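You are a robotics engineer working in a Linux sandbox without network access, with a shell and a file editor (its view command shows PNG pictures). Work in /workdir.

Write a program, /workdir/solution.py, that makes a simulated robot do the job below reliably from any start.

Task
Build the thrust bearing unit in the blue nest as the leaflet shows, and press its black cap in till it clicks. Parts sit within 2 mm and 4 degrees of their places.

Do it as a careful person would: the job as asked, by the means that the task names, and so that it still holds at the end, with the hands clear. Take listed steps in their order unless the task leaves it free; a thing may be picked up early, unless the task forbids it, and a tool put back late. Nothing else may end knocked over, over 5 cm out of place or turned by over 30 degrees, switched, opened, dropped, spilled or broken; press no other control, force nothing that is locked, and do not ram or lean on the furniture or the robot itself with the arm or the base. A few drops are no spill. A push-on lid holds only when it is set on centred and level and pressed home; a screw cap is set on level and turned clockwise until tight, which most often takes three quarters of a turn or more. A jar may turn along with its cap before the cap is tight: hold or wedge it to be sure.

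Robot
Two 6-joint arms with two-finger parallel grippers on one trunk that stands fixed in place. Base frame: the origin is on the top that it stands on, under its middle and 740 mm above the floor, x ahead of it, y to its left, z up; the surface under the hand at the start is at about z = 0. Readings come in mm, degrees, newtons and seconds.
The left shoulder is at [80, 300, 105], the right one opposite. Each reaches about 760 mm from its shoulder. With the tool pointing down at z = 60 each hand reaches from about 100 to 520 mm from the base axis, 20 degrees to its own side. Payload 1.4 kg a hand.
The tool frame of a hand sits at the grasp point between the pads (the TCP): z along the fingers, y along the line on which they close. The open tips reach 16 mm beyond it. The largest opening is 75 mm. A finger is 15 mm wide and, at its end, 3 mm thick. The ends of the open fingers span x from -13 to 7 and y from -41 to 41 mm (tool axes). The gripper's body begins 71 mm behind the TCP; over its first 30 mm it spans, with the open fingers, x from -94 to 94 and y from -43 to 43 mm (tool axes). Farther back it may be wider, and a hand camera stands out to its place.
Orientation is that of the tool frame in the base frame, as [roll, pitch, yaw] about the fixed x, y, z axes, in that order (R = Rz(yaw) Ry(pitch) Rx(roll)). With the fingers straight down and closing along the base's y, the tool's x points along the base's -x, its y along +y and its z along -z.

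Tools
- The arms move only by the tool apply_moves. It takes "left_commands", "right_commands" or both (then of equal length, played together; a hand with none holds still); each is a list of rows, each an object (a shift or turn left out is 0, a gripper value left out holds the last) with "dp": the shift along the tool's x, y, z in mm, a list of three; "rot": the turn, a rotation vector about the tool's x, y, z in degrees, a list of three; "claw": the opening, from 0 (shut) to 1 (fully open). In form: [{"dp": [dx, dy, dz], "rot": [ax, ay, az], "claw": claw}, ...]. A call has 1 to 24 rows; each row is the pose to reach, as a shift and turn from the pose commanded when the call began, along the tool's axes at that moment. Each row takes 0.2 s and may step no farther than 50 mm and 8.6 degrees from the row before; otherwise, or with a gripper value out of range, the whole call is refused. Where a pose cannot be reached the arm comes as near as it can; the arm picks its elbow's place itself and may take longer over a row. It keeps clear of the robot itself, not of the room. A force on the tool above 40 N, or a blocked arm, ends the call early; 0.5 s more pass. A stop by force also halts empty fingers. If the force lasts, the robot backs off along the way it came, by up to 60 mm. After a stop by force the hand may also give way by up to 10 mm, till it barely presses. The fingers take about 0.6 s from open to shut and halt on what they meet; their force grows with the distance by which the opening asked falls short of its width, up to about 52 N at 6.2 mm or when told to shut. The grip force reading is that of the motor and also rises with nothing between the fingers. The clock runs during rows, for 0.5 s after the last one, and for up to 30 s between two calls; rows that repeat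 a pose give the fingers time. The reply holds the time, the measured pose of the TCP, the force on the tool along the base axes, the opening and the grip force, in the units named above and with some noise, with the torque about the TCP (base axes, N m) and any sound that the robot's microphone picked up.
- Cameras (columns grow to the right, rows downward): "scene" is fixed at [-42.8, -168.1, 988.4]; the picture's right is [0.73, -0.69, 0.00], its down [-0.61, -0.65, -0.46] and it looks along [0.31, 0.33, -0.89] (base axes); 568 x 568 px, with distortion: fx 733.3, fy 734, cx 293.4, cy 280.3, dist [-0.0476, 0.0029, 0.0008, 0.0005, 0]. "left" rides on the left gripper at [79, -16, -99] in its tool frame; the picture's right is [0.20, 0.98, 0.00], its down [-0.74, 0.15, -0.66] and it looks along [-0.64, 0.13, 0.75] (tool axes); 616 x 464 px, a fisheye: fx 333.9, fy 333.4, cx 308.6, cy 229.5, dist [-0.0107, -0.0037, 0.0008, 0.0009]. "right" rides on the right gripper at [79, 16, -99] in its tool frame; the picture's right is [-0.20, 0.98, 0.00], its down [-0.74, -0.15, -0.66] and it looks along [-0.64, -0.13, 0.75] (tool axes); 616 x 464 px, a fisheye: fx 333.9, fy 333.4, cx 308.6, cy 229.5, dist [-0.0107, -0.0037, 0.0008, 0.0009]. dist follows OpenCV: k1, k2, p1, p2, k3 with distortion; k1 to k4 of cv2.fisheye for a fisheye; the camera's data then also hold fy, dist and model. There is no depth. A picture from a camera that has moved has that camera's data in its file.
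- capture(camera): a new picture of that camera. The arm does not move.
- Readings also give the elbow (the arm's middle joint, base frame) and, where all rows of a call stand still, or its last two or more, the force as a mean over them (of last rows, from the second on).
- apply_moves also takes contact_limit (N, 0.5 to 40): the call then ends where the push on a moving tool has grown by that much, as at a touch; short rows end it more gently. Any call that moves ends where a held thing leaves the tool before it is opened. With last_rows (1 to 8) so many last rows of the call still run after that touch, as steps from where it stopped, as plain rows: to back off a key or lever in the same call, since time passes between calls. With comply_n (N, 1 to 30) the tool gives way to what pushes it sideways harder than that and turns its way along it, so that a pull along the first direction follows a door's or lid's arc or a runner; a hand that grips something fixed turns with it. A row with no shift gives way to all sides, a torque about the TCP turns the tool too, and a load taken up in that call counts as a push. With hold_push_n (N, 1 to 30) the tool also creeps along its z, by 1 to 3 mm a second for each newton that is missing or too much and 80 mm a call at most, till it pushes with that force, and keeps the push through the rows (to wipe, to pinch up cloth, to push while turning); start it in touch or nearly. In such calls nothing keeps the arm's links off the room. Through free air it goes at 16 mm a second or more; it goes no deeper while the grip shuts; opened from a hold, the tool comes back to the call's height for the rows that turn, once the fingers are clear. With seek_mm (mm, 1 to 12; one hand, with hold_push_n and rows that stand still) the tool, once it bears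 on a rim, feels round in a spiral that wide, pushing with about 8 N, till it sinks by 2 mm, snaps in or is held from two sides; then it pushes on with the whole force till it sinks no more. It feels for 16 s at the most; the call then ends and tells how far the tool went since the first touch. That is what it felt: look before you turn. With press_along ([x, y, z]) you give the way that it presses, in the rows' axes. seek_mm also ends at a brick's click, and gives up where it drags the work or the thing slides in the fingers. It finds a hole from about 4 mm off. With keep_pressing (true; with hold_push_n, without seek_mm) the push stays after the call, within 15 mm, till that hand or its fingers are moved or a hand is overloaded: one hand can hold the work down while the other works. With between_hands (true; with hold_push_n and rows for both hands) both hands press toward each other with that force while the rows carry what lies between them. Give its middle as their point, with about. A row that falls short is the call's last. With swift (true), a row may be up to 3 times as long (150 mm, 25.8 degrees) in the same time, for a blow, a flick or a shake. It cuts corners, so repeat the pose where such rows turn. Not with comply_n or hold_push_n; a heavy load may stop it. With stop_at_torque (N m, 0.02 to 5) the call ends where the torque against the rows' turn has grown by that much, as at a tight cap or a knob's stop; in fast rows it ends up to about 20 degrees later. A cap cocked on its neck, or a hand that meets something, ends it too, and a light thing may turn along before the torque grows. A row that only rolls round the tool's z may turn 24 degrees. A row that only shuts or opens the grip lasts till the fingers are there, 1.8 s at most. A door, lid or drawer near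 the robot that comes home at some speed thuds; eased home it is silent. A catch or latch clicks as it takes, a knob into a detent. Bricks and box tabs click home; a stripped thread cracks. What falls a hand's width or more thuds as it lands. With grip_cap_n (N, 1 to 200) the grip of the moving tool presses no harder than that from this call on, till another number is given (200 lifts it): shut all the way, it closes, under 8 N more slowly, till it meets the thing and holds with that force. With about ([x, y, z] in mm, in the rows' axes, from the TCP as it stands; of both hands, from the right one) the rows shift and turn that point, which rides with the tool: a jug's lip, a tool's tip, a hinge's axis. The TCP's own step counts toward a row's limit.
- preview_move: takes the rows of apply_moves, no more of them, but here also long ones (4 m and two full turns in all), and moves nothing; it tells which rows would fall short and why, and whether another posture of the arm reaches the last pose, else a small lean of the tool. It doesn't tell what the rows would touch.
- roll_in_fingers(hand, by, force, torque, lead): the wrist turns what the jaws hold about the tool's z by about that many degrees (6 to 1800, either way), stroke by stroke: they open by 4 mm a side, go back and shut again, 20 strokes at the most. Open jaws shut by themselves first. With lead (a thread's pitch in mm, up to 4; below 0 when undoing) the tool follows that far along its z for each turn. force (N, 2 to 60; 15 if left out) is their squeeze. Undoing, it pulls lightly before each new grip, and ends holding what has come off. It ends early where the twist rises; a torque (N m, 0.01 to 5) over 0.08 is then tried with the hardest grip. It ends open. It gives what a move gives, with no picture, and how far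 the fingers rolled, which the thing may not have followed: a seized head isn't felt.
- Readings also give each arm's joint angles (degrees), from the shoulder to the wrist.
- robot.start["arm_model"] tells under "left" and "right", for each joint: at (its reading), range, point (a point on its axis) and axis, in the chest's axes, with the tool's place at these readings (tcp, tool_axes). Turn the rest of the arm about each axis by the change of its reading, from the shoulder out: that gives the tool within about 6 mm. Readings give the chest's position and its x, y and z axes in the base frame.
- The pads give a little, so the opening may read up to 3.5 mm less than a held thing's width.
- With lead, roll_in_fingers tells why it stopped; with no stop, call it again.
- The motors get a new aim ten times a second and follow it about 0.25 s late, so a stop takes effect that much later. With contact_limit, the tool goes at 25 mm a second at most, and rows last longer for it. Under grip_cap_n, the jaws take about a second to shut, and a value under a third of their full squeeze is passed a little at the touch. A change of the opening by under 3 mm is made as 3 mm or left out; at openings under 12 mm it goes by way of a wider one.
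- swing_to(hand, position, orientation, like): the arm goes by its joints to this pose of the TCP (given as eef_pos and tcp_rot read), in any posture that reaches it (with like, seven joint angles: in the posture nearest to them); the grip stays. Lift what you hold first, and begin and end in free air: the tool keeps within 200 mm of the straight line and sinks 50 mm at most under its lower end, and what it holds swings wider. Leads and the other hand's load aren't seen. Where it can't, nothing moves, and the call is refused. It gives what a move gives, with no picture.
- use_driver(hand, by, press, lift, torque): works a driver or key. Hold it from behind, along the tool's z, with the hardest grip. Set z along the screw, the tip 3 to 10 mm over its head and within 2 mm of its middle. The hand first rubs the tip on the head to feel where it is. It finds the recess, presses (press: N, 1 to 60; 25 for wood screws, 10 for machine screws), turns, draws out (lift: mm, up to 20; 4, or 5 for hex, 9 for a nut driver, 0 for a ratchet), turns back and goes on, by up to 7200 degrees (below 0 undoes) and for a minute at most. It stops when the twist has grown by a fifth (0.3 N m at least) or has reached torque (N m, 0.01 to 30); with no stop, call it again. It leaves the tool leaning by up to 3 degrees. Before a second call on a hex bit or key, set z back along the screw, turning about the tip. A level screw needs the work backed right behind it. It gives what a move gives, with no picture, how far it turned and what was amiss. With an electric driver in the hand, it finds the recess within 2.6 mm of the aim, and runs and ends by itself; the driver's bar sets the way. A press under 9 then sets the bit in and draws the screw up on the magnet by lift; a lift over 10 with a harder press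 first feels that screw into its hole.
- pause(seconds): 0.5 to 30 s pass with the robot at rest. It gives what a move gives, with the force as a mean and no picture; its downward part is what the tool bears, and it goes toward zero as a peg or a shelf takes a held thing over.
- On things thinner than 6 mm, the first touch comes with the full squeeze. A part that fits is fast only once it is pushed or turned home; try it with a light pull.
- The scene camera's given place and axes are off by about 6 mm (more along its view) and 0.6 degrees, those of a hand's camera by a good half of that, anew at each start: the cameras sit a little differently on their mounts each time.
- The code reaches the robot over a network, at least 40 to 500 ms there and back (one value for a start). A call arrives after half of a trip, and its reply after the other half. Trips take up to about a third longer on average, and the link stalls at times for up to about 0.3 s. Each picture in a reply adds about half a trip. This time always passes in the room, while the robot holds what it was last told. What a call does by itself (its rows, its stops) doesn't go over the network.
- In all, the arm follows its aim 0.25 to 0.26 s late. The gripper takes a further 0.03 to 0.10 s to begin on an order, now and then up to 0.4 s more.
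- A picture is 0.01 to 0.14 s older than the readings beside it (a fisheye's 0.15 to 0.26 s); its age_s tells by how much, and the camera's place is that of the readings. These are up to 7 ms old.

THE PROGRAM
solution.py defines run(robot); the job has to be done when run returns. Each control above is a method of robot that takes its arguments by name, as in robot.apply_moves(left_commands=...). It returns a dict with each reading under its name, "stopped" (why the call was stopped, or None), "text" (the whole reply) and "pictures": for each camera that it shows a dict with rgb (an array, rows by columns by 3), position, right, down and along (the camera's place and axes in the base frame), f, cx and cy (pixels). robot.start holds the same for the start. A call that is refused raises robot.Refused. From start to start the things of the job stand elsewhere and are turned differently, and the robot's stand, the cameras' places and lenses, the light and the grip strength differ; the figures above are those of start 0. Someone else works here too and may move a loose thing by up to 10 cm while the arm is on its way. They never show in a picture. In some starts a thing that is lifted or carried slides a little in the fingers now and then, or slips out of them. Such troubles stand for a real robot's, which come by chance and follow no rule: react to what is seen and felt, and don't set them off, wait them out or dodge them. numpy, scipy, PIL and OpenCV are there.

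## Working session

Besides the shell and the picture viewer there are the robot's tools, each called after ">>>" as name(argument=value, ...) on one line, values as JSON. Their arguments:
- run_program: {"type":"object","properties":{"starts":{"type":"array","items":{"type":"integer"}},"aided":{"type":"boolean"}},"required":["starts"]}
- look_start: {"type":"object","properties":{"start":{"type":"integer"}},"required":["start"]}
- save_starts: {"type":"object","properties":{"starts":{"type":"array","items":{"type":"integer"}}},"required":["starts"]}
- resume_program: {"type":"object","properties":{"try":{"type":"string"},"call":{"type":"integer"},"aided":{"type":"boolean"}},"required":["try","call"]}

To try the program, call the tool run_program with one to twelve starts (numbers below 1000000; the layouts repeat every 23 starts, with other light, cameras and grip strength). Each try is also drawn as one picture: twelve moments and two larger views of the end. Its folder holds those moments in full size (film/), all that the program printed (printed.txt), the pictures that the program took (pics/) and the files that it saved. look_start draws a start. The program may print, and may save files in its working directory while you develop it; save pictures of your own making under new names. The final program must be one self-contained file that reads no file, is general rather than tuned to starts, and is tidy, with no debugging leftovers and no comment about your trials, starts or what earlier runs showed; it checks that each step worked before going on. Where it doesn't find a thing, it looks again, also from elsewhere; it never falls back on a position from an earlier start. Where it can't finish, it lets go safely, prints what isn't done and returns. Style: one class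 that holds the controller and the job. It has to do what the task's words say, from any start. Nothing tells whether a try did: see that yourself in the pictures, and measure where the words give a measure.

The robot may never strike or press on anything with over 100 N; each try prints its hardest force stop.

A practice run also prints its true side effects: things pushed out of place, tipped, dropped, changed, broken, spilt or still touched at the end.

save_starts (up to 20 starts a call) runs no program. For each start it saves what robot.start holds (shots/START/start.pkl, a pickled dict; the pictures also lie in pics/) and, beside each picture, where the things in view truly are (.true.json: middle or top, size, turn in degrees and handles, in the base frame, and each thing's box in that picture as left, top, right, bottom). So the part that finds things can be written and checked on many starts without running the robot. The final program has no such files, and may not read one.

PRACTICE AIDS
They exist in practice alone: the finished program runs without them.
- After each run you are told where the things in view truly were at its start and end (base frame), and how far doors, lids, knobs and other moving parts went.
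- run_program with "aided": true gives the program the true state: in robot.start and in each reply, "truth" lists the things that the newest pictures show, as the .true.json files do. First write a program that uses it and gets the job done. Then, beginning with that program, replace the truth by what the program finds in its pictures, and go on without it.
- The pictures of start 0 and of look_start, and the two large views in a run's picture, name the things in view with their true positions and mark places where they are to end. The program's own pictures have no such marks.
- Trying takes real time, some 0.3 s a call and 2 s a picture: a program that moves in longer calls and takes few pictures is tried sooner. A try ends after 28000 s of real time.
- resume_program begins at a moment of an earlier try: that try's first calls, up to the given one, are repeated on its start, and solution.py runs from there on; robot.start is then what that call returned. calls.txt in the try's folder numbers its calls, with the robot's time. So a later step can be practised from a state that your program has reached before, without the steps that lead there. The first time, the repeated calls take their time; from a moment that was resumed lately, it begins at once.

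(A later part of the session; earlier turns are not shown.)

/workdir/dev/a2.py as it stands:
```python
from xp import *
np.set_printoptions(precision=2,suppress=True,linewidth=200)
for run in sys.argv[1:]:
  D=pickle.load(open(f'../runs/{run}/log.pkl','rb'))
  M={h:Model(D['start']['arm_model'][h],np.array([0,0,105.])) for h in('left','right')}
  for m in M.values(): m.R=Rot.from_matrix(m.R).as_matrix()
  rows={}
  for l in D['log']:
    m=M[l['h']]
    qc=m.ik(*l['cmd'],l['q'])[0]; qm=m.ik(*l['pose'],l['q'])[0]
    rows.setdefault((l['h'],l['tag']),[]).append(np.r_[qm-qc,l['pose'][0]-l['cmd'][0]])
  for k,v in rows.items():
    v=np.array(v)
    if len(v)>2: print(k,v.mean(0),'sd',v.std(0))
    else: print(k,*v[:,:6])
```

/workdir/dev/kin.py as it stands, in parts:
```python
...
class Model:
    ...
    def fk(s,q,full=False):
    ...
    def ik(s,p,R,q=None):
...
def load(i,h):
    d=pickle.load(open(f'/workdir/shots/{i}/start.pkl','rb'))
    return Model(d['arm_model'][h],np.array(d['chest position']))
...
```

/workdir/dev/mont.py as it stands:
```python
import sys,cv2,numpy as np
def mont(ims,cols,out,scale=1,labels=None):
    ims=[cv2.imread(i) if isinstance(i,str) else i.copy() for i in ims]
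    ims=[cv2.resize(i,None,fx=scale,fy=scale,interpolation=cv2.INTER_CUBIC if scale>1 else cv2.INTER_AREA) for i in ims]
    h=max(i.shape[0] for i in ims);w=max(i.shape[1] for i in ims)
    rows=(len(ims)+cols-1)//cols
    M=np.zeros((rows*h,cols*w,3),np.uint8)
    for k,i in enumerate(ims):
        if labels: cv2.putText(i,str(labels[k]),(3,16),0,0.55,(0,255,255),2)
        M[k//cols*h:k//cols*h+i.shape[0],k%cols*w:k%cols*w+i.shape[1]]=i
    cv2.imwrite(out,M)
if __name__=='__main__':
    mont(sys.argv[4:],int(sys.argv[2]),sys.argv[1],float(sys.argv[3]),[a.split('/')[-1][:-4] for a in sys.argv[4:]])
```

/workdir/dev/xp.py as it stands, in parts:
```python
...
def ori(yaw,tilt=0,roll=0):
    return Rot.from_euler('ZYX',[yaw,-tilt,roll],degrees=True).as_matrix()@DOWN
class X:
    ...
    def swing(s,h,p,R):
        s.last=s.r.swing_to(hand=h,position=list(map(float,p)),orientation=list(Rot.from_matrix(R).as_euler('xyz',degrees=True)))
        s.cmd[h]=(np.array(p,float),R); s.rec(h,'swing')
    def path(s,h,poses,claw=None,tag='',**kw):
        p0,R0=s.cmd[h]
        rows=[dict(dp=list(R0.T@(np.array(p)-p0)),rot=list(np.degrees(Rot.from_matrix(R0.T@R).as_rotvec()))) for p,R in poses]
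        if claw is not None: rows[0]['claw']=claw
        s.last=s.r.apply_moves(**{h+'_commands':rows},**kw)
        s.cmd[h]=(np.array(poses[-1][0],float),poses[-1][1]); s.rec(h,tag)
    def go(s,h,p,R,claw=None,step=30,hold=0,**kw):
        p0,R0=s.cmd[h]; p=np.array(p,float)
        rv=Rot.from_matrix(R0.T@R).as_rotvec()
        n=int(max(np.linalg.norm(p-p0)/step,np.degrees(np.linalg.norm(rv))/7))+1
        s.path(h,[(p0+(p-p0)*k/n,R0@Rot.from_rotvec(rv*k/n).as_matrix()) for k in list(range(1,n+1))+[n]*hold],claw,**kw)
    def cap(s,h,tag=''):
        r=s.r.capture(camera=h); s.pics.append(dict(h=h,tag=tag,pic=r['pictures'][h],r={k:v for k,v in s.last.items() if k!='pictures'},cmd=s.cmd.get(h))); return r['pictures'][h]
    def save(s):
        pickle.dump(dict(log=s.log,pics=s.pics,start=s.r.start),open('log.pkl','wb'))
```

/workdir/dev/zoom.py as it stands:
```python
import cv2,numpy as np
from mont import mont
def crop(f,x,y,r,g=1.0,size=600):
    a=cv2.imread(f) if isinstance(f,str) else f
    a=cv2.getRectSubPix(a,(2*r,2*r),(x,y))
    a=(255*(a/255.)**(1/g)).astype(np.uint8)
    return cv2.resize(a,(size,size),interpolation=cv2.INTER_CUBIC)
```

```bash
cd /workdir/dev; python3 a2.py 005_start10 005_start7
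```

```text
('right', 'swing') [ 0.24 -0.51 -1.18  1.64 -1.4  -0.95]
('right', 'A1') [-0.54 -1.27  1.36  1.24 -1.28 -0.65 -7.44 -7.91  3.29] sd [0.06 0.14 0.21 0.22 0.14 0.07 0.27 0.31 0.27]
('right', 'A2') [-0.07  0.29  0.32  0.09 -0.24  0.2  -1.62 -1.07 -2.62] sd [0.06 0.12 0.14 0.1  0.11 0.06 0.35 0.56 0.4 ]
('right', 'A3') [ 0.06  0.4   0.32  0.14 -0.28  0.09 -2.37 -0.72 -3.26] sd [0.06 0.16 0.13 0.08 0.1  0.09 0.47 0.33 0.5 ]
('right', 'B1') [-0.03  0.45  0.14 -0.21  0.07  0.08  0.3  -0.12 -3.21] sd [0.12 0.21 0.22 0.22 0.24 0.19 0.96 1.45 1.46]
('right', 'B2') [-0.    0.24  0.19 -0.09 -0.01 -0.01 -0.37 -0.38 -2.08] sd [0.03 0.13 0.15 0.12 0.05 0.08 0.31 0.31 0.54]
('right', 'P1.0') [ 0.02  0.01  0.04 -0.04 -0.    0.03] [ 0.02  0.01  0.   -0.   -0.    0.03]
('right', 'P-1.0') [ 0.03 -0.02  0.04 -0.01 -0.01 -0.06] [-0.01 -0.01  0.03 -0.01 -0.01 -0.01]
('right', 'P1.2') [-0.02  0.04 -0.04  0.01 -0.01 -0.02] [-0.    0.02  0.   -0.02 -0.    0.1 ]
('right', 'P-1.2') [-0.07 -0.12  0.38 -0.05 -0.03 -0.06] [-0.02  0.06  0.16  0.1   0.06 -0.12]
('right', 'P1.4') [ 0.05  0.06 -0.03 -0.02 -0.    0.05] [-0.    0.02 -0.   -0.01 -0.    0.1 ]
('right', 'P-1.4') [-0.03 -0.06  0.07 -0.   -0.   -0.13] [-0.05  0.04  0.25  0.02 -0.03 -0.15]
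('right', 'P1.6') [ 0.08  0.34 -0.04 -0.08  0.08  0.18] [ 0.02  0.23 -0.05  0.01 -0.02  0.22]
('right', 'P-1.6') [-0.   -0.01  0.19  0.02 -0.02 -0.21] [ 0.04 -0.05  0.26 -0.02 -0.02 -0.16]
('right', 'P1.8') [ 0.03  0.49 -0.05 -0.33  0.08  0.23] [-0.    0.49 -0.16 -0.13  0.07  0.19]
('right', 'P-1.8') [-0.08 -0.11  0.2   0.1  -0.12 -0.18] [-0.01 -0.01  0.17  0.04 -0.01 -0.31]
('right', 'P2.0') [ 0.    0.85 -0.06 -0.38  0.15  0.3 ] [ 0.01  0.84 -0.12 -0.21  0.13  0.31]
('right', 'P-2.0') [-0.05 -0.07  0.17  0.19 -0.12 -0.25] [-0.02 -0.18  0.34  0.23 -0.12 -0.33]
('right', 'P2.3') [ 0.09  0.94  0.01 -0.42  0.22  0.39] [ 0.06  1.27 -0.52 -0.23  0.12  0.25]
('right', 'P-2.3') [ 0.01 -0.27  0.23  0.42 -0.12 -0.29] [-0.13 -0.42  0.55  0.45 -0.31 -0.54]
('right', 'swing') [ 0.3   0.56 -0.76  1.29 -1.21 -0.9 ]
('right', 'A1') [-0.54 -1.22  1.11  1.24 -0.99 -0.62 -6.07 -7.69  3.9 ] sd [0.1  0.14 0.22 0.2  0.07 0.19 0.29 0.76 0.58]
('right', 'A2') [-0.03  0.35  0.06  0.12  0.01  0.29 -0.61 -0.62 -2.04] sd [0.09 0.11 0.24 0.18 0.05 0.08 0.5  0.51 0.9 ]
('right', 'A3') [-0.04  0.62 -0.21  0.16 -0.21 -0.01 -0.2   0.28 -2.58] sd [0.17 0.16 0.27 0.17 0.11 0.19 1.01 1.18 0.88]
('right', 'B1') [-0.01  0.29  0.38 -0.23  0.13  0.03 -0.27 -0.9  -3.17] sd [0.13 0.14 0.15 0.21 0.13 0.16 0.99 0.67 0.97]
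('right', 'B2') [-0.04  0.23  0.25 -0.07 -0.03 -0.13 -0.39 -0.81 -2.21] sd [0.08 0.14 0.16 0.1  0.07 0.09 0.55 0.43 0.37]
('right', 'P1.0') [ 0.02  0.08 -0.07  0.    0.1   0.02] [-0.03 -0.02  0.05 -0.03 -0.   -0.03]
('right', 'P-1.0') [ 0.07  0.01  0.17  0.01 -0.02 -0.03] [-0.09 -0.04  0.1  -0.06  0.    0.01]
('right', 'P1.2') [ 0.13  0.06 -0.06  0.    0.    0.03] [ 0.06 -0.05  0.02 -0.17  0.03  0.26]
('right', 'P-1.2') [-0.05  0.    0.14  0.06 -0.02 -0.05] [ 0.05  0.02  0.    0.07 -0.01 -0.15]
('right', 'P1.4') [ 0.02  0.07  0.   -0.07 -0.    0.22] [ 0.   -0.02  0.04 -0.12  0.01  0.11]
('right', 'P-1.4') [-0.02 -0.08  0.46 -0.08 -0.03 -0.12] [-0.03  0.08  0.3   0.12 -0.06 -0.22]
('right', 'P1.6') [ 0.09  0.36 -0.17  0.01  0.08  0.29] [ 0.07  0.29 -0.04 -0.06 -0.03  0.27]
('right', 'P-1.6') [-0.07 -0.    0.22  0.08 -0.03 -0.17] [ 0.05 -0.    0.13  0.07 -0.02 -0.15]
('right', 'P1.8') [ 0.04  0.65 -0.25 -0.28  0.18  0.24] [ 0.03  0.21  0.03 -0.43  0.22  0.33]
('right', 'P-1.8') [-0.08  0.02  0.12  0.15 -0.13 -0.28] [-0.07 -0.05  0.06  0.28 -0.13 -0.27]
('right', 'P2.0') [ 0.05  0.79 -0.46 -0.11  0.17  0.25] [ 0.03  0.42 -0.03 -0.27  0.18  0.33]
('right', 'P-2.0') [ 0.11 -0.16  0.56  0.18 -0.26 -0.19] [-0.05 -0.14  0.48  0.34 -0.26 -0.36]
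('right', 'P2.3') [ 0.07  0.92 -0.39 -0.39  0.36  0.47] [ 0.15  0.94 -0.25 -0.46  0.25  0.45]
('right', 'P-2.3') [ 0.05 -0.63  0.97  0.43 -0.37 -0.36] [-0.14 -0.48  0.53  0.61 -0.43 -0.54]
```

```bash
cd /workdir; cat > solution.py <<'E'
import sys; sys.path.insert(0,'/workdir/dev')
from xp import *
def run(robot):
    x=X(robot); rng=np.random.default_rng(0)
    x.swing('left',[260,90,70],ori(-30))
    x.swing('right',[230,-130,140],ori(50,20))
    x.go('right',[230,10,110],ori(60,50),hold=2)
    x.cap('right','grip');x.cap('left','grip')
    x.go('left',[260,90,70],ori(-30),claw=0,hold=4);x.cap('right','grip');x.cap('left','grip')
    x.go('left',[275,100,70],ori(-120),claw=0.66,hold=4);x.cap('right','grip');x.cap('left','grip')
    x.go('left',[275,100,70],ori(-120),claw=0,hold=4);x.cap('right','grip');x.cap('scene')
    x.go('left',[300,330,120],ori(0),claw=1)
    # side views of the cap
    x.go('right',[300,-190,100],ori(25,20));
    x.go('right',[315,-185,45],ori(25,35),hold=2);x.cap('right','cap')
    x.go('right',[300,-190,100],ori(25,0));
    for h,sg in (('right',-1),('left',1)):
        m=x.m[h]
        c=np.array([280,5,0.])
        for k in range(10):
            p=c+[rng.uniform(-30,30),rng.uniform(-30,30),rng.uniform(55,130)]
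            R=ori(-sg*50+rng.uniform(-50,50),rng.uniform(-5,25),rng.uniform(-10,10))
            x.go(h,p,R,hold=3);x.cap(h,'nest')
        p=c+[-10,sg*10,60];R=ori(-sg*50)
        x.go(h,p,R)
        q0=m.ik(p,R)[0]
        d=np.array([.55,1.6,1.0,1.3,1.1,1.0]); s=np.array([1,1,1,-1,1,1])
        for k in range(4):
            s=-s
            off=[-d-1.5,-d-2.5,-d-2.5,-d,d-1.2,d-.8,d-.4,d,d,d,0*d]
            x.path(h,[m.fk(q0+s*o) for o in off],tag='A2');x.cap(h,'lash')
        x.go(h,[300,sg*330,120],ori(0))
    x.save()
E
```

```text
(no output)
```

>>> run_program(starts=[10,33])

```text
start 10: the program ran to its end; ended at 149 s after 79 calls; force stops 0; side effects: none; picture: runs/006_start10/film.png
truly, at the start (base frame, mm): plated bearing cup middle [206.0, -210.0, 14.0], turned 174.0 degrees; bearing washer middle [366.0, 138.0, 24.0], turned -62.0 degrees; roller cage middle [295.0, 272.0, 25.0], turned -62.0 degrees; bearing washer middle [331.0, 205.0, 24.0], turned -62.0 degrees; dust cap middle [332.0, -177.0, 17.0], turned 162.0 degrees; peg board middle [331.0, 205.0, 13.0], turned -62.0 degrees; leaflet middle [588.0, -10.0, 133.0], turned -88.0 degrees
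truly, at the end (base frame, mm): plated bearing cup middle [206.0, -210.0, 14.0], turned 174.0 degrees; bearing washer middle [366.0, 138.0, 24.0], turned -62.0 degrees; roller cage middle [295.0, 272.0, 25.0], turned -62.0 degrees; bearing washer middle [331.0, 205.0, 24.0], turned -62.0 degrees; dust cap middle [332.0, -177.0, 17.0], turned 162.0 degrees; peg board middle [331.0, 205.0, 13.0], turned -62.0 degrees; leaflet middle [588.0, -10.0, 133.0], turned -88.0 degrees

start 33: the program ran to its end; ended at 129 s after 79 calls; force stops 1, the hardest at 40 N; side effects: none; picture: runs/006_start33/film.png
truly, at the start (base frame, mm): plated bearing cup middle [206.0, -210.0, 14.0], turned 174.0 degrees; bearing washer middle [366.0, 138.0, 24.0], turned -62.0 degrees; roller cage middle [295.0, 272.0, 25.0], turned -62.0 degrees; bearing washer middle [331.0, 205.0, 24.0], turned -62.0 degrees; dust cap middle [332.0, -177.0, 17.0], turned 162.0 degrees; peg board middle [331.0, 205.0, 13.0], turned -62.0 degrees; leaflet middle [588.0, -10.0, 133.0], turned -88.0 degrees
truly, at the end (base frame, mm): plated bearing cup middle [206.0, -210.0, 14.0], turned 174.0 degrees; bearing washer middle [366.0, 138.0, 24.0], turned -62.0 degrees; bearing washer middle [331.0, 205.0, 24.0], turned -62.0 degrees; dust cap middle [332.0, -177.0, 17.0], turned 162.0 degrees; peg board middle [331.0, 205.0, 13.0], turned -62.0 degrees; leaflet middle [588.0, -10.0, 133.0], turned -88.0 degrees
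```

```bash
cd /workdir/dev; python3 -c "
import pickle
from mont import *
D=pickle.load(open('../runs/006_start33/log.pkl','rb'))
for i,l in enumerate(D['log']):
    if l['r']['stopped']: print(i,l['cmd'][0],l['r']['text'])
D=pickle.load(open('../runs/006_start10/log.pkl','rb'))
g=lambda a:(255*(a/255.)**0.6).astype(np.uint8)[...,::-1]
mont([g(D['pics'][i]['pic']['rgb']) for i in [0,1,2,4,6,8]],3,'v.png')
"
```

```text
6 [300. 330. 120.] time_s: 19.2
left_eef_pos: [165.9, 244.6, 108.0]
left_tcp_rot: [179.6, 1.1, -163.9]
left_ft_force: [-0.9, 1.2, -1.1]
left_moment: [0.02, 0.04, 0.04]
left_grip_width: 74.9
left_grip_force: 0.1
left_joint angles: [17.2, -27.2, 0.0, 128.8, 77.6, 90.9, 33.3]
left_elbow: [-35.8, 329.9, 340.0]
right_eef_pos: [222.0, 12.9, 116.7]
right_tcp_rot: [177.7, 50.6, -120.6]
right_ft_force: [0.4, 0.3, -0.7]
right_moment: [0.02, -0.01, -0.01]
right_grip_width: 74.9
right_grip_force: 0.0
right_joint angles: [62.4, -15.6, 0.0, 132.3, 12.8, 90.1, 1.9]
right_elbow: [35.7, -345.0, 359.1]
left joints allow a turn about the tool's z of: [160.0, -80.0]
chest position: [0.1, -0.1, 105.2]
chest axes: [[1.0, 0.0, 0.0], [0.0, 1.0, 0.0], [0.0, 0.0, 1.0]]
stops so far: 1
stopped in row 17 (left hand): the arm was blocked (arm near the robot's body); the commanded pose is now the measured one
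39 [269.99617342  15.00250627  59.99777219] time_s: 121.8
left_eef_pos: [217.3, -69.7, 28.8]
left_tcp_rot: [175.9, -0.6, 144.3]
left_ft_force: [1.5, -0.3, 2.4]
left_moment: [0.07, -0.05, -0.04]
left_grip_width: 74.9
left_grip_force: 0.6
left_joint angles: [65.2, 43.1, 0.0, 67.5, 72.0, 93.2, 29.6]
left_elbow: [143.9, 118.2, 297.9]
right_eef_pos: [301.1, -326.0, 115.6]
right_tcp_rot: [179.4, 0.2, -179.2]
right_ft_force: [-0.7, 0.8, -0.3]
right_moment: [0.03, 0.02, -0.02]
right_grip_width: 74.9
right_grip_force: 0.0
right_joint angles: [-5.4, 3.0, 0.0, 103.7, 73.2, 89.4, -6.2]
right_elbow: [94.0, -303.1, 369.0]
left joints allow a turn about the tool's z of: [150.0, -90.0]
chest position: [0.1, -0.1, 105.2]
chest axes: [[1.0, 0.0, 0.0], [0.0, 1.0, 0.0], [0.0, 0.0, 1.0]]
stops so far: 2, the hardest at 40 N
stopped in row 4 (left hand): the force on the tool passed its limit at 40 N (the readings are from after the stop); the commanded pose is now the measured one
```

View /workdir/dev/v.png

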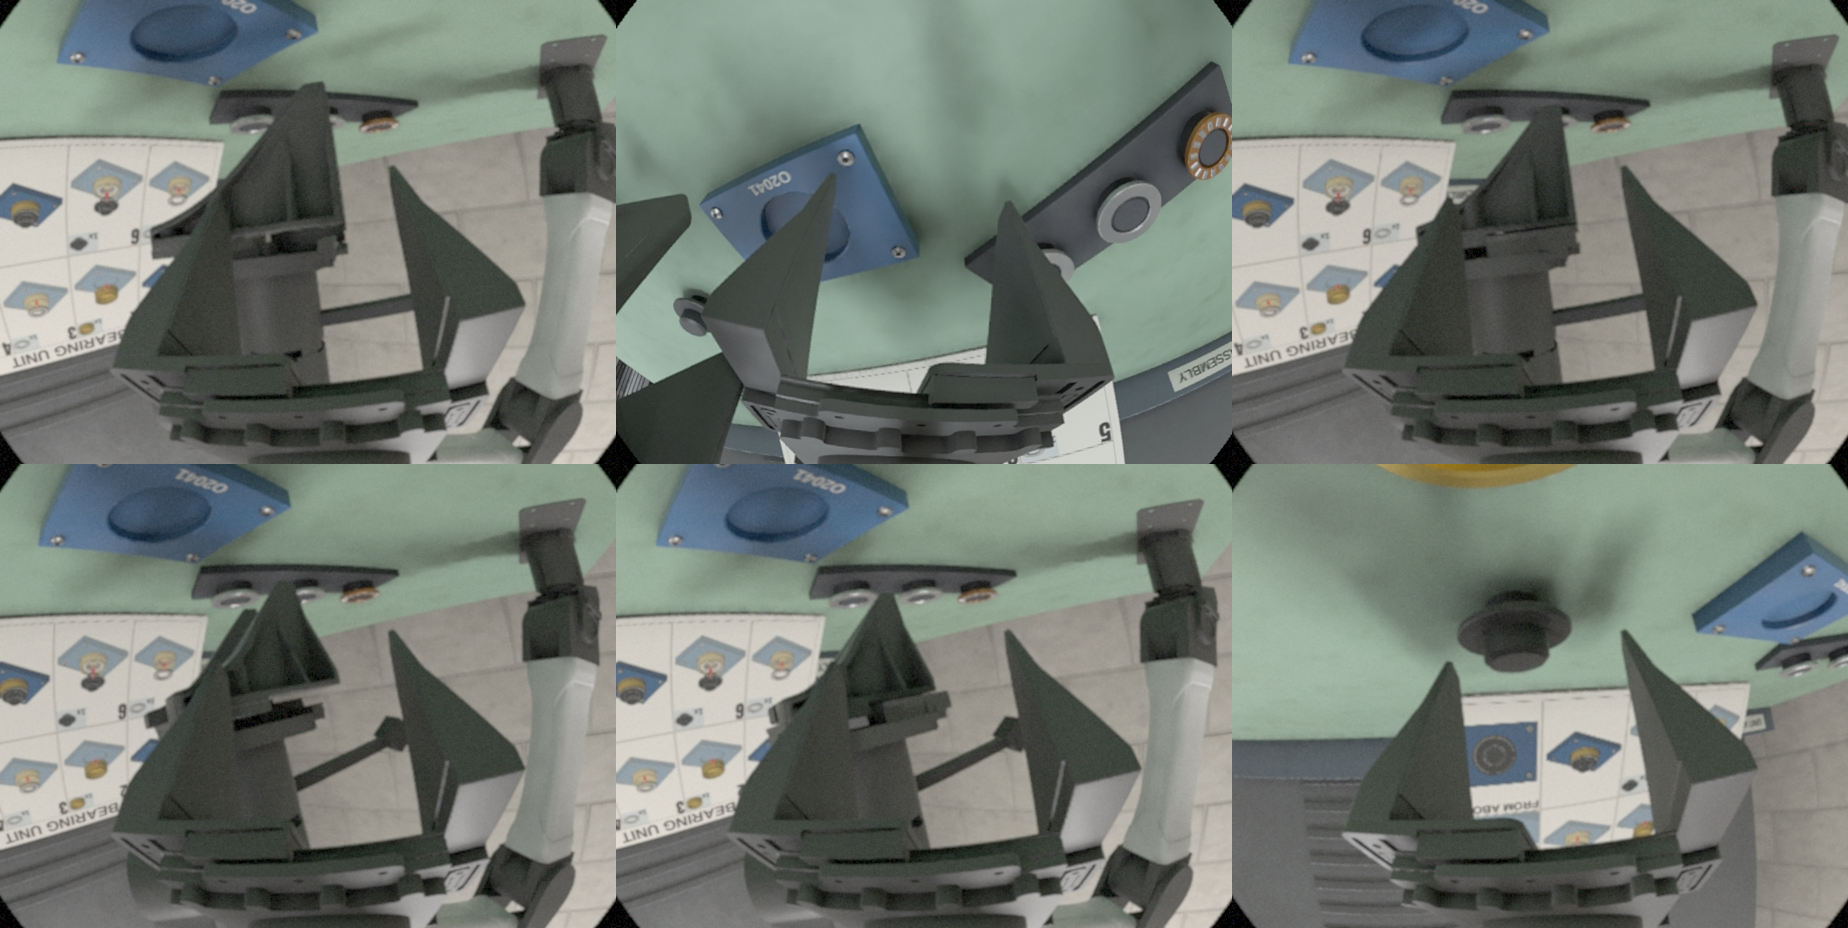

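```bash
cd /workdir/dev; python3 -c "
import pickle
from zoom import *
np.set_printoptions(precision=1,suppress=True)
for s in (10,33):
  D=pickle.load(open(f'../runs/006_start{s}/log.pkl','rb'))
  for i,l in enumerate(D['log'][:8]):
    print(i,l['h'],l['cmd'][0],l['pose'][0],l['q'],l['r']['text'].split('0.0, 1.0]]')[1],[k for k in l['r'] if k.split('_')[0] not in('left','right')][5:])
D=pickle.load(open('../runs/006_start10/log.pkl','rb'))
E=pickle.load(open('../runs/006_start33/log.pkl','rb'))
P=lambda i,D=D:D['pics'][i]['pic']['rgb'][...,::-1].copy()
mont([crop(P(8),283,165,70,2.2),crop(P(8,E),283,165,90,2.2),crop(P(0),290,140,70,2.2),crop(P(1),70,240,70,2),crop(P(8),352,290,45,1.3),crop(P(1),76,315,30,2)],3,'v.png')
"
```

```text
0 left [260.  90.  70.] [256.1  91.3  67.3] [ 44.3  16.  100.   66.5  89.2  12.7]  []
1 right [ 230. -130.  140.] [ 223.4 -133.4  141.7] [ 44.4 -15.1 113.4  64.   87.3  -4.1]  []
2 right [230.  10. 110.] [228.8   9.7 117.1] [ 61.4 -15.2 131.4  13.9  90.1   0.6]  ['chest axes']
3 left [260.  90.  70.] [257.6  89.6  66.1] [ 44.4  15.7 100.4  65.5  89.3  13.4]  ['chest axes']
4 left [275. 100.  70.] [286.3  96.2  65.2] [ 47.1  15.5 100.7  62.6  92.2 -27.9]  ['chest position', 'chest axes']
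5 left [275. 100.  70.] [283.   95.5  64.4] [ 47.6  15.2 101.1  62.6  92.  -28.9]  ['chest axes']
6 left [300. 330. 120.] [165.2 256.7 112.3] [ 12.1 -28.7 128.6  79.   90.9  31.6] 
stops so far: 1
stopped in row 17 (left hand): the arm was blocked (arm near the robot's body); the commanded pose is now the measured one ['chest axes', 'stops so far', 'stopped in row 17 (left hand)']
7 right [ 300. -190.  100.] [ 300.  -183.1   98.4] [ 25.3 -10.7 120.4  49.3  89.1   0.6] 
stops so far: 1 ['chest axes', 'stops so far']
0 left [260.  90.  70.] [256.7  91.3  67.4] [44.3 16.  99.9 66.5 89.3 12.8]  []
1 right [ 230. -130.  140.] [ 223.4 -133.4  141.7] [ 44.4 -15.1 113.4  64.   87.3  -4.2]  []
2 right [230.  10. 110.] [228.6   8.8 117.8] [ 61.4 -15.6 131.7  13.6  90.2   0.6]  ['chest axes']
3 left [260.  90.  70.] [257.8  89.7  66.4] [ 44.4  15.8 100.3  65.6  89.5  13.4]  ['chest axes']
4 left [275. 100.  70.] [284.3  96.   65.3] [ 47.   15.5 100.6  62.8  91.9 -26.5]  ['chest position', 'chest axes']
5 left [275. 100.  70.] [281.3  94.4  64.9] [ 47.7  15.4 100.8  63.   91.8 -27.3]  ['chest axes']
6 left [300. 330. 120.] [165.9 244.6 108. ] [ 17.2 -27.2 128.8  77.6  90.9  33.3] 
stops so far: 1
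stopped in row 17 (left hand): the arm was blocked (arm near the robot's body); the commanded pose is now the measured one ['chest axes', 'stops so far', 'stopped in row 17 (left hand)']
7 right [ 300. -190.  100.] [ 296.5 -185.3   98.2] [ 25.3 -11.9 121.4  49.1  89.2   0.3] 
stops so far: 1 ['chest axes', 'stops so far']
```

View /workdir/dev/v.png

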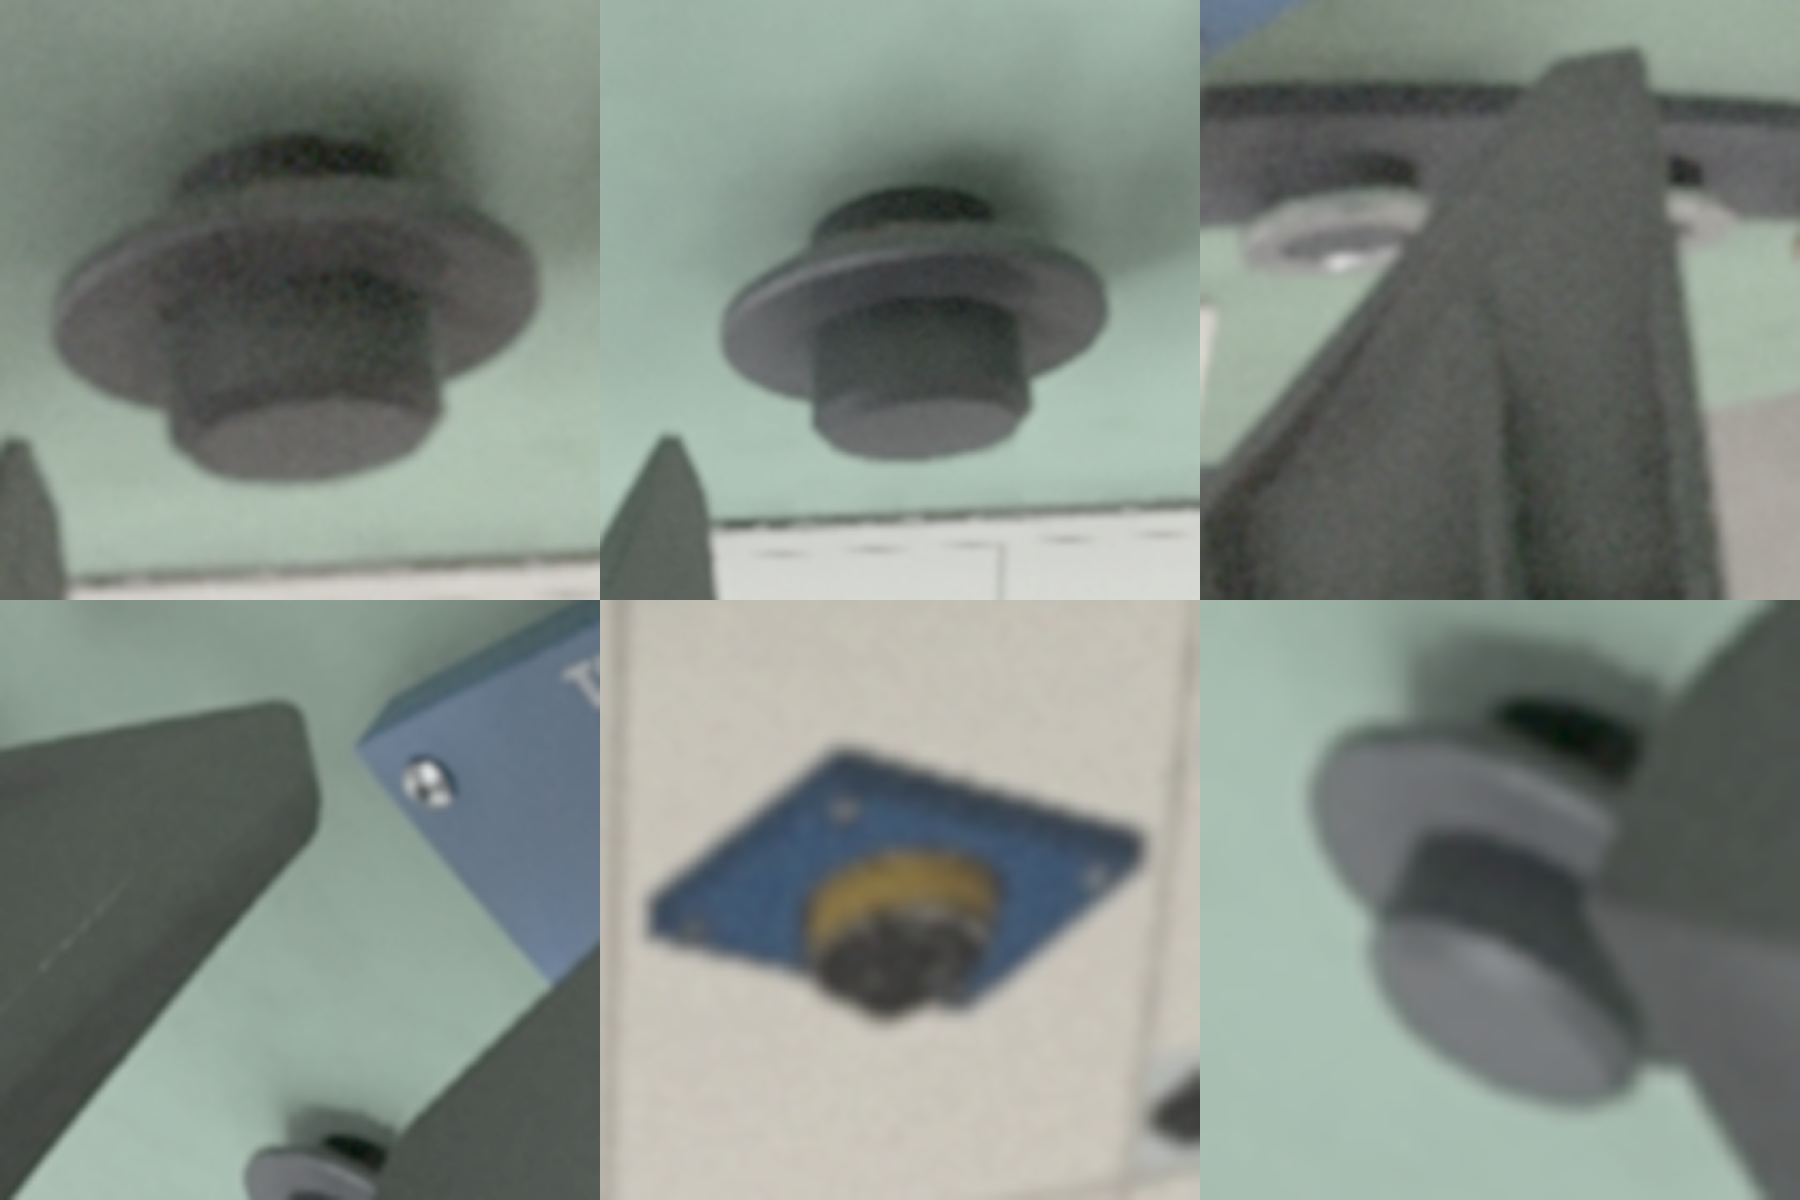

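```bash
cd /workdir/dev; cat > vis.py <<'E'
import numpy as np,cv2,pickle
from scipy.spatial.transform import Rotation as Rot
from scipy.optimize import least_squares
from scipy import ndimage as ndi
from zoom import *
np.set_printoptions(precision=2,suppress=True,linewidth=200)
def campose(p):
    R=np.array([p['right'],p['down'],p['along']],float).T
    return np.array(p['position'],float),Rot.from_matrix(R).as_matrix()
def proj(p,C):
    C=np.asarray(C,float);k=p['dist']
    if p['model']=='fisheye':
        r=np.hypot(C[...,0],C[...,1])+1e-9;t=np.arctan2(r,C[...,2]);t2=t*t
        s=t*(1+t2*(k[0]+t2*(k[1]+t2*(k[2]+t2*k[3]))))/r
        x,y=C[...,0]*s,C[...,1]*s
    else:
        a,b=C[...,0]/C[...,2],C[...,1]/C[...,2];r=a*a+b*b;s=1+r*(k[0]+r*(k[1]+r*k[4]))
        x=a*s+2*k[2]*a*b+k[3]*(r+2*a*a);y=b*s+k[2]*(r+2*b*b)+2*k[3]*a*b
    return np.stack([p['f']*x+p['cx'],p['fy']*y+p['cy']],-1)
def ray(p,uv):
    uv=np.asarray(uv,float);k=p['dist']
    x=(uv[...,0]-p['cx'])/p['f'];y=(uv[...,1]-p['cy'])/p['fy'];td=np.hypot(x,y)+1e-12;t=td.copy()
    for _ in range(6):
        t2=t*t;t=td/(1+t2*(k[0]+t2*(k[1]+t2*(k[2]+t2*k[3]))))
    return np.stack([x/td*np.sin(t),y/td*np.sin(t),np.cos(t)],-1)
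def sample(im,uv):
    uv=uv.astype(np.float32)
    return cv2.remap(im,uv[...,0],uv[...,1],cv2.INTER_CUBIC)
def ortho(p,c,half,res,pose=None):
    t,R=pose or campose(p)
    g=np.arange(-half,half+1e-6,res)
    X,Y=np.meshgrid(-g,-g,indexing='ij')
    P=np.stack([X,Y,0*X],-1)+c
    return sample(p['rgb'],proj(p,(P-t)@R))[...,::-1].copy()
def L(run): return pickle.load(open(f'/workdir/runs/{run}/log.pkl','rb'))
E
python3 -c "
from vis import *
D=L('006_start10')
ims=[ortho(D['start']['pictures']['scene'],[290,0,12],100,0.5)]
for p in D['pics']:
    if p['tag']=='nest' and p['h']=='right': ims.append(ortho(p['pic'],[290,0,12],100,.5))
ims.append(ortho(L('006_start33')['pics'][10]['pic'],[290,0,12],100,.5))
mont(ims,4,'v.png')
"
```

```text
(no output)
```

View /workdir/dev/v.png

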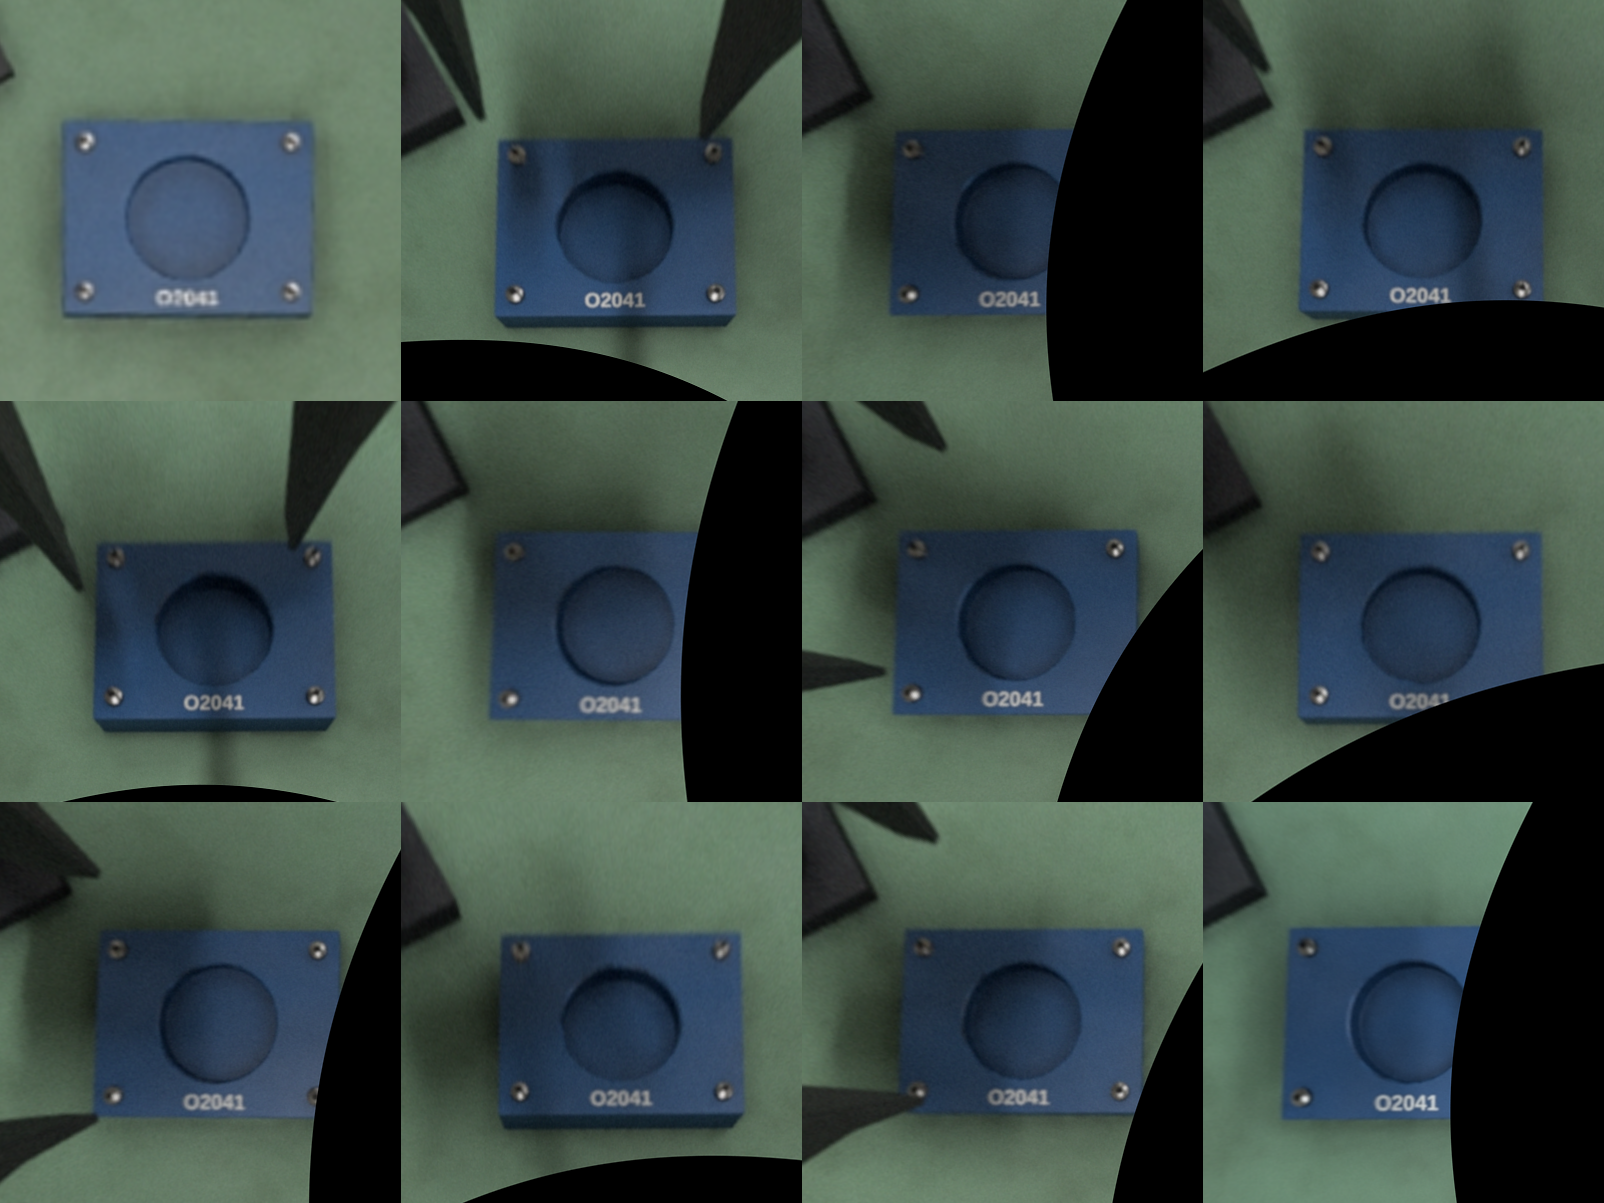

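```bash
cd /workdir/dev; cat > ef.py <<'E'
from vis import *
def feat(p):
    if 'feat' not in p:
        a=p['rgb'].astype(np.float32)
        y=a.mean(-1,keepdims=True)
        p['feat']=cv2.GaussianBlur(y+2.0*(a-y),(0,0),0.7)
    return p['feat']
def edges(p,uv,n,w,mask=None):
    s=np.arange(-w-1.5,w+1.51,0.5)
    t=n[:,::-1]*[1,-1]
    pr=sum(sample(feat(p),uv[:,None]+s[None,:,None]*n[:,None]+k*t[:,None]) for k in(-2,-1,0,1,2))/5
    g=np.linalg.norm(pr[:,4:]-pr[:,:-4],axis=-1); s=s[2:-2]
    pk=(g[:,1:-1]>=g[:,2:])&(g[:,1:-1]>g[:,:-2])
    sc=pk*g[:,1:-1]*np.exp(-.5*(s[1:-1]/(w*.7))**2)
    i=sc.argmax(1)+1;a=np.arange(len(i))
    l,c,r=g[a,i-1],g[a,i],g[a,i+1]
    off=s[i]+0.5*0.5*(l-r)/np.minimum(l-2*c+r,-1e-6)
    H,W=p['rgb'].shape[:2]
    ok=(sc.max(1)>0)&(c>5)&(uv[:,0]>w+4)&(uv[:,1]>w+4)&(uv[:,0]<W-w-5)&(uv[:,1]<H-w-5)
    return uv+off[:,None]*n,ok,c
def fit(p,model,x0,sig,ws=(12,8,5,3,2,2),show=None):
    """model(x,keep)->(C,C2) camera-frame points and tangent-shifted points"""
    x=np.array(x0,float);sig=np.array(sig,float)
    for w in ws:
        f=model(x)
        a,b=f(x);uv=proj(p,a);t=proj(p,b)-uv;t/=np.linalg.norm(t,axis=1)[:,None];n=t[:,::-1]*[1,-1]
        e,ok,c=edges(p,uv,n,w)
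        res=lambda x:((proj(p,f(x)[0])-e)*n).sum(1)[ok]
        for it in range(5):
            r=res(x);J=np.stack([(res(x+np.eye(len(x))[i]*1e-3)-r)/1e-3 for i in range(len(x))],1)
            wt=1/(1+(r/max(w/4/(1+it*.5),.4))**2)**2 if it else 1/(1+(r/w*2)**2)
            x=x-np.linalg.solve(J.T@(J*wt[:,None])+np.diag(1/sig**2),J.T@(wt*r)+(x-x0)/sig**2)
    r=res(x)
    if show is not None:
        uv=proj(p,f(x)[0]);lo=np.maximum(uv.min(0)-12,0).astype(int);hi=(uv.max(0)+12).astype(int)
        im=p['rgb'][lo[1]:hi[1],lo[0]:hi[0],::-1];k=600/max(im.shape[:2])
        im=cv2.resize((255*(im/255.)**.65).astype(np.uint8),None,fx=k,fy=k,interpolation=cv2.INTER_CUBIC)
        for q in e[ok]: cv2.circle(im,tuple(((q-lo+.5)*k).astype(int)),1,(0,255,255),-1)
        for q in uv: cv2.circle(im,tuple(((q-lo+.5)*k).astype(int)),1,(0,0,255),-1)
        show.append(im)
    return x,np.median(abs(r))*1.48,(abs(r)<.8).sum()/len(ok)
def rect(a,b,z,n=30):
    s=np.linspace(-.93,.93,n);o=np.ones(n)
    P=np.vstack([np.c_[a*s,b*o],np.c_[a*s,-b*o],np.c_[a*o,b*s],np.c_[-a*o,b*s]]);T=np.repeat([[1,0,0],[0,1,0]],2*n,0)
    return np.c_[P,z*np.ones(4*n)],T
def circ(r,z,n=72):
    a=np.arange(n)*2*np.pi/n
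    return np.c_[r*np.cos(a),r*np.sin(a),z+0*a],np.c_[-np.sin(a),np.cos(a),0*a]
def place(p,x,P,T):
    t,R=campose(p);Ro=(Rot.from_rotvec([x[3],x[4],0],degrees=True)*Rot.from_euler('z',x[5],degrees=True)).as_matrix()
    return (P@Ro.T+x[:3]-t)@R,((P+.1*T)@Ro.T+x[:3]-t)@R
def nestinit(p,c=(300,0,12),half=400):
    o=ortho(p,np.array(c),half,1.).astype(float)+1
    m=(o[...,0]>1.15*o[...,1])&(o[...,0]>1.4*o[...,2])
    n,l,st,ce=cv2.connectedComponentsWithStats(m.astype(np.uint8))
    i=1+np.argmin(abs(st[1:,4]-11800))
    (cx,cy),(w,h),a=cv2.minAreaRect((np.array(c[:2])+half-np.argwhere(l==i)).astype(np.float32))
    return [cx,cy,c[2],0,0,(a+(90 if w<h else 0))%180]
E
cat > a3.py <<'E'
from ef import *
for s in range(40):
    p=pickle.load(open(f'../shots/{s}/start.pkl','rb'))['pictures']['scene']
    x0=nestinit(p)+[62,48,31]
    def f(x):
        A=[rect(x[6],x[7],0),circ(x[8],0)]
        return place(p,x,np.vstack([a[0] for a in A]),np.vstack([a[1] for a in A]))
    x,sd,fr=fit(p,lambda x:f,x0,[50,50,.01,.01,.01,20,5,5,5],(3,2,2))
    print(s,x,round(sd,2),round(fr,2))
E
python3 a3.py
```

```text
0 [289.64  56.97  12.     0.    -0.    89.24  61.95  48.04  31.17] 0.12 1.0
1 [273.81 154.91  12.    -0.     0.    45.16  57.94  49.61  28.65] 0.24 0.77
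2 [ 322.62 -222.19   12.      0.      0.    134.95   60.48   47.06   29.96] 0.13 0.96
3 [278.53  91.34  12.     0.    -0.    89.15  65.75  50.48  32.77] 0.1 0.81
4 [297.86 167.8   12.    -0.    -0.    45.62  63.38  49.18  31.11] 0.11 0.91
5 [ 276.43 -155.24   12.      0.      0.    135.3    62.23   47.76   30.78] 0.15 0.99
6 [273.32  45.97  12.    -0.     0.    90.11  62.41  48.39  30.94] 0.14 0.81
7 [ 275.11 -116.28   12.     -0.      0.     89.93   61.8    47.31   31.26] 0.18 0.9
8 [284.09  98.78  12.    -0.     0.    90.58  61.72  47.4   30.83] 0.1 0.94
9 [341.71 216.01  12.     0.    -0.    45.18  62.71  47.77  31.05] 0.13 0.91
10 [281.7    6.31  12.     0.    -0.    89.82  62.55  47.97  31.68] 0.18 0.95
11 [ 338.33 -213.54   12.      0.      0.    135.24   61.67   47.73   30.76] 0.09 0.92
12 [279.11  49.77  12.     0.     0.    90.12  61.51  47.15  31.13] 0.1 0.89
13 [277.53   3.5   12.     0.    -0.    90.12  61.55  47.27  31.19] 0.13 0.96
14 [225.04  44.73  12.     0.    -0.    89.89  62.53  48.04  31.83] 0.17 0.94
15 [277.25   3.25  12.     0.    -0.    89.95  62.2   47.9   31.16] 0.08 0.93
16 [290.83 103.68  12.    -0.    -0.    89.75  61.79  47.86  31.09] 0.12 0.91
17 [ 338.17 -238.09   12.     -0.      0.    134.73   62.43   47.72   30.58] 0.11 0.94
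18 [506.69 -18.57  12.    -0.    -0.     0.38  62.87  47.98  31.42] 0.12 0.91
19 [347.96 246.76  12.    -0.     0.    45.6   61.87  47.59  30.8 ] 0.09 0.91
20 [283.89   5.42  12.     0.     0.    89.68  62.21  47.76  31.44] 0.14 0.94
21 [233.96  63.7   12.     0.    -0.    90.54  62.84  48.7   31.38] 0.14 0.97
22 [227.66  51.65  12.    -0.     0.    89.56  61.92  47.7   31.05] 0.12 0.99
23 [283.49  60.71  12.     0.    -0.    89.79  62.64  48.36  31.43] 0.15 1.0
24 [259.22 151.59  12.    -0.     0.    45.54  60.71  46.95  29.88] 0.13 1.0
25 [ 349.86 -232.4    12.     -0.      0.    134.9    62.86   48.29   30.8 ] 0.08 0.94
26 [272.21 103.12  12.    -0.     0.    89.29  62.27  47.51  30.57] 0.12 0.91
27 [290.47 166.62  12.    -0.    -0.    45.13  62.3   46.89  30.87] 0.16 0.77
28 [ 269.44 -158.48   12.     -0.     -0.    134.59   68.41   48.09   32.7 ] 0.17 0.6
29 [289.74  47.07  12.     0.    -0.    90.25  62.66  48.17  31.5 ] 0.18 0.95
30 [ 281.4  -106.44   12.     -0.      0.     90.22   61.06   47.34   31.18] 0.22 0.89
31 [278.51 108.64  12.    -0.     0.    90.88  61.95  47.25  30.74] 0.13 0.93
32 [358.17 239.01  12.     0.     0.    45.41  63.41  48.82  31.18] 0.1 0.91
33 [281.03   4.35  12.     0.     0.    90.08  61.5   47.27  30.84] 0.11 0.94
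34 [ 345.37 -237.92   12.     -0.     -0.    135.39   63.27   48.42   31.4 ] 0.11 0.9
35 [281.33  46.79  12.    -0.     0.    90.26  62.01  47.56  31.21] 0.13 0.89
36 [281.52   5.88  12.     0.    -0.    90.05  62.54  48.26  31.44] 0.16 0.95
37 [237.43  51.71  12.     0.    -0.    89.74  61.81  47.52  30.96] 0.11 0.95
38 [277.29 -14.12  12.     0.     0.    90.35  61.84  47.59  31.18] 0.13 0.96
39 [283.67 102.75  12.    -0.    -0.    89.51  61.98  47.57  31.35] 0.2 0.99
```

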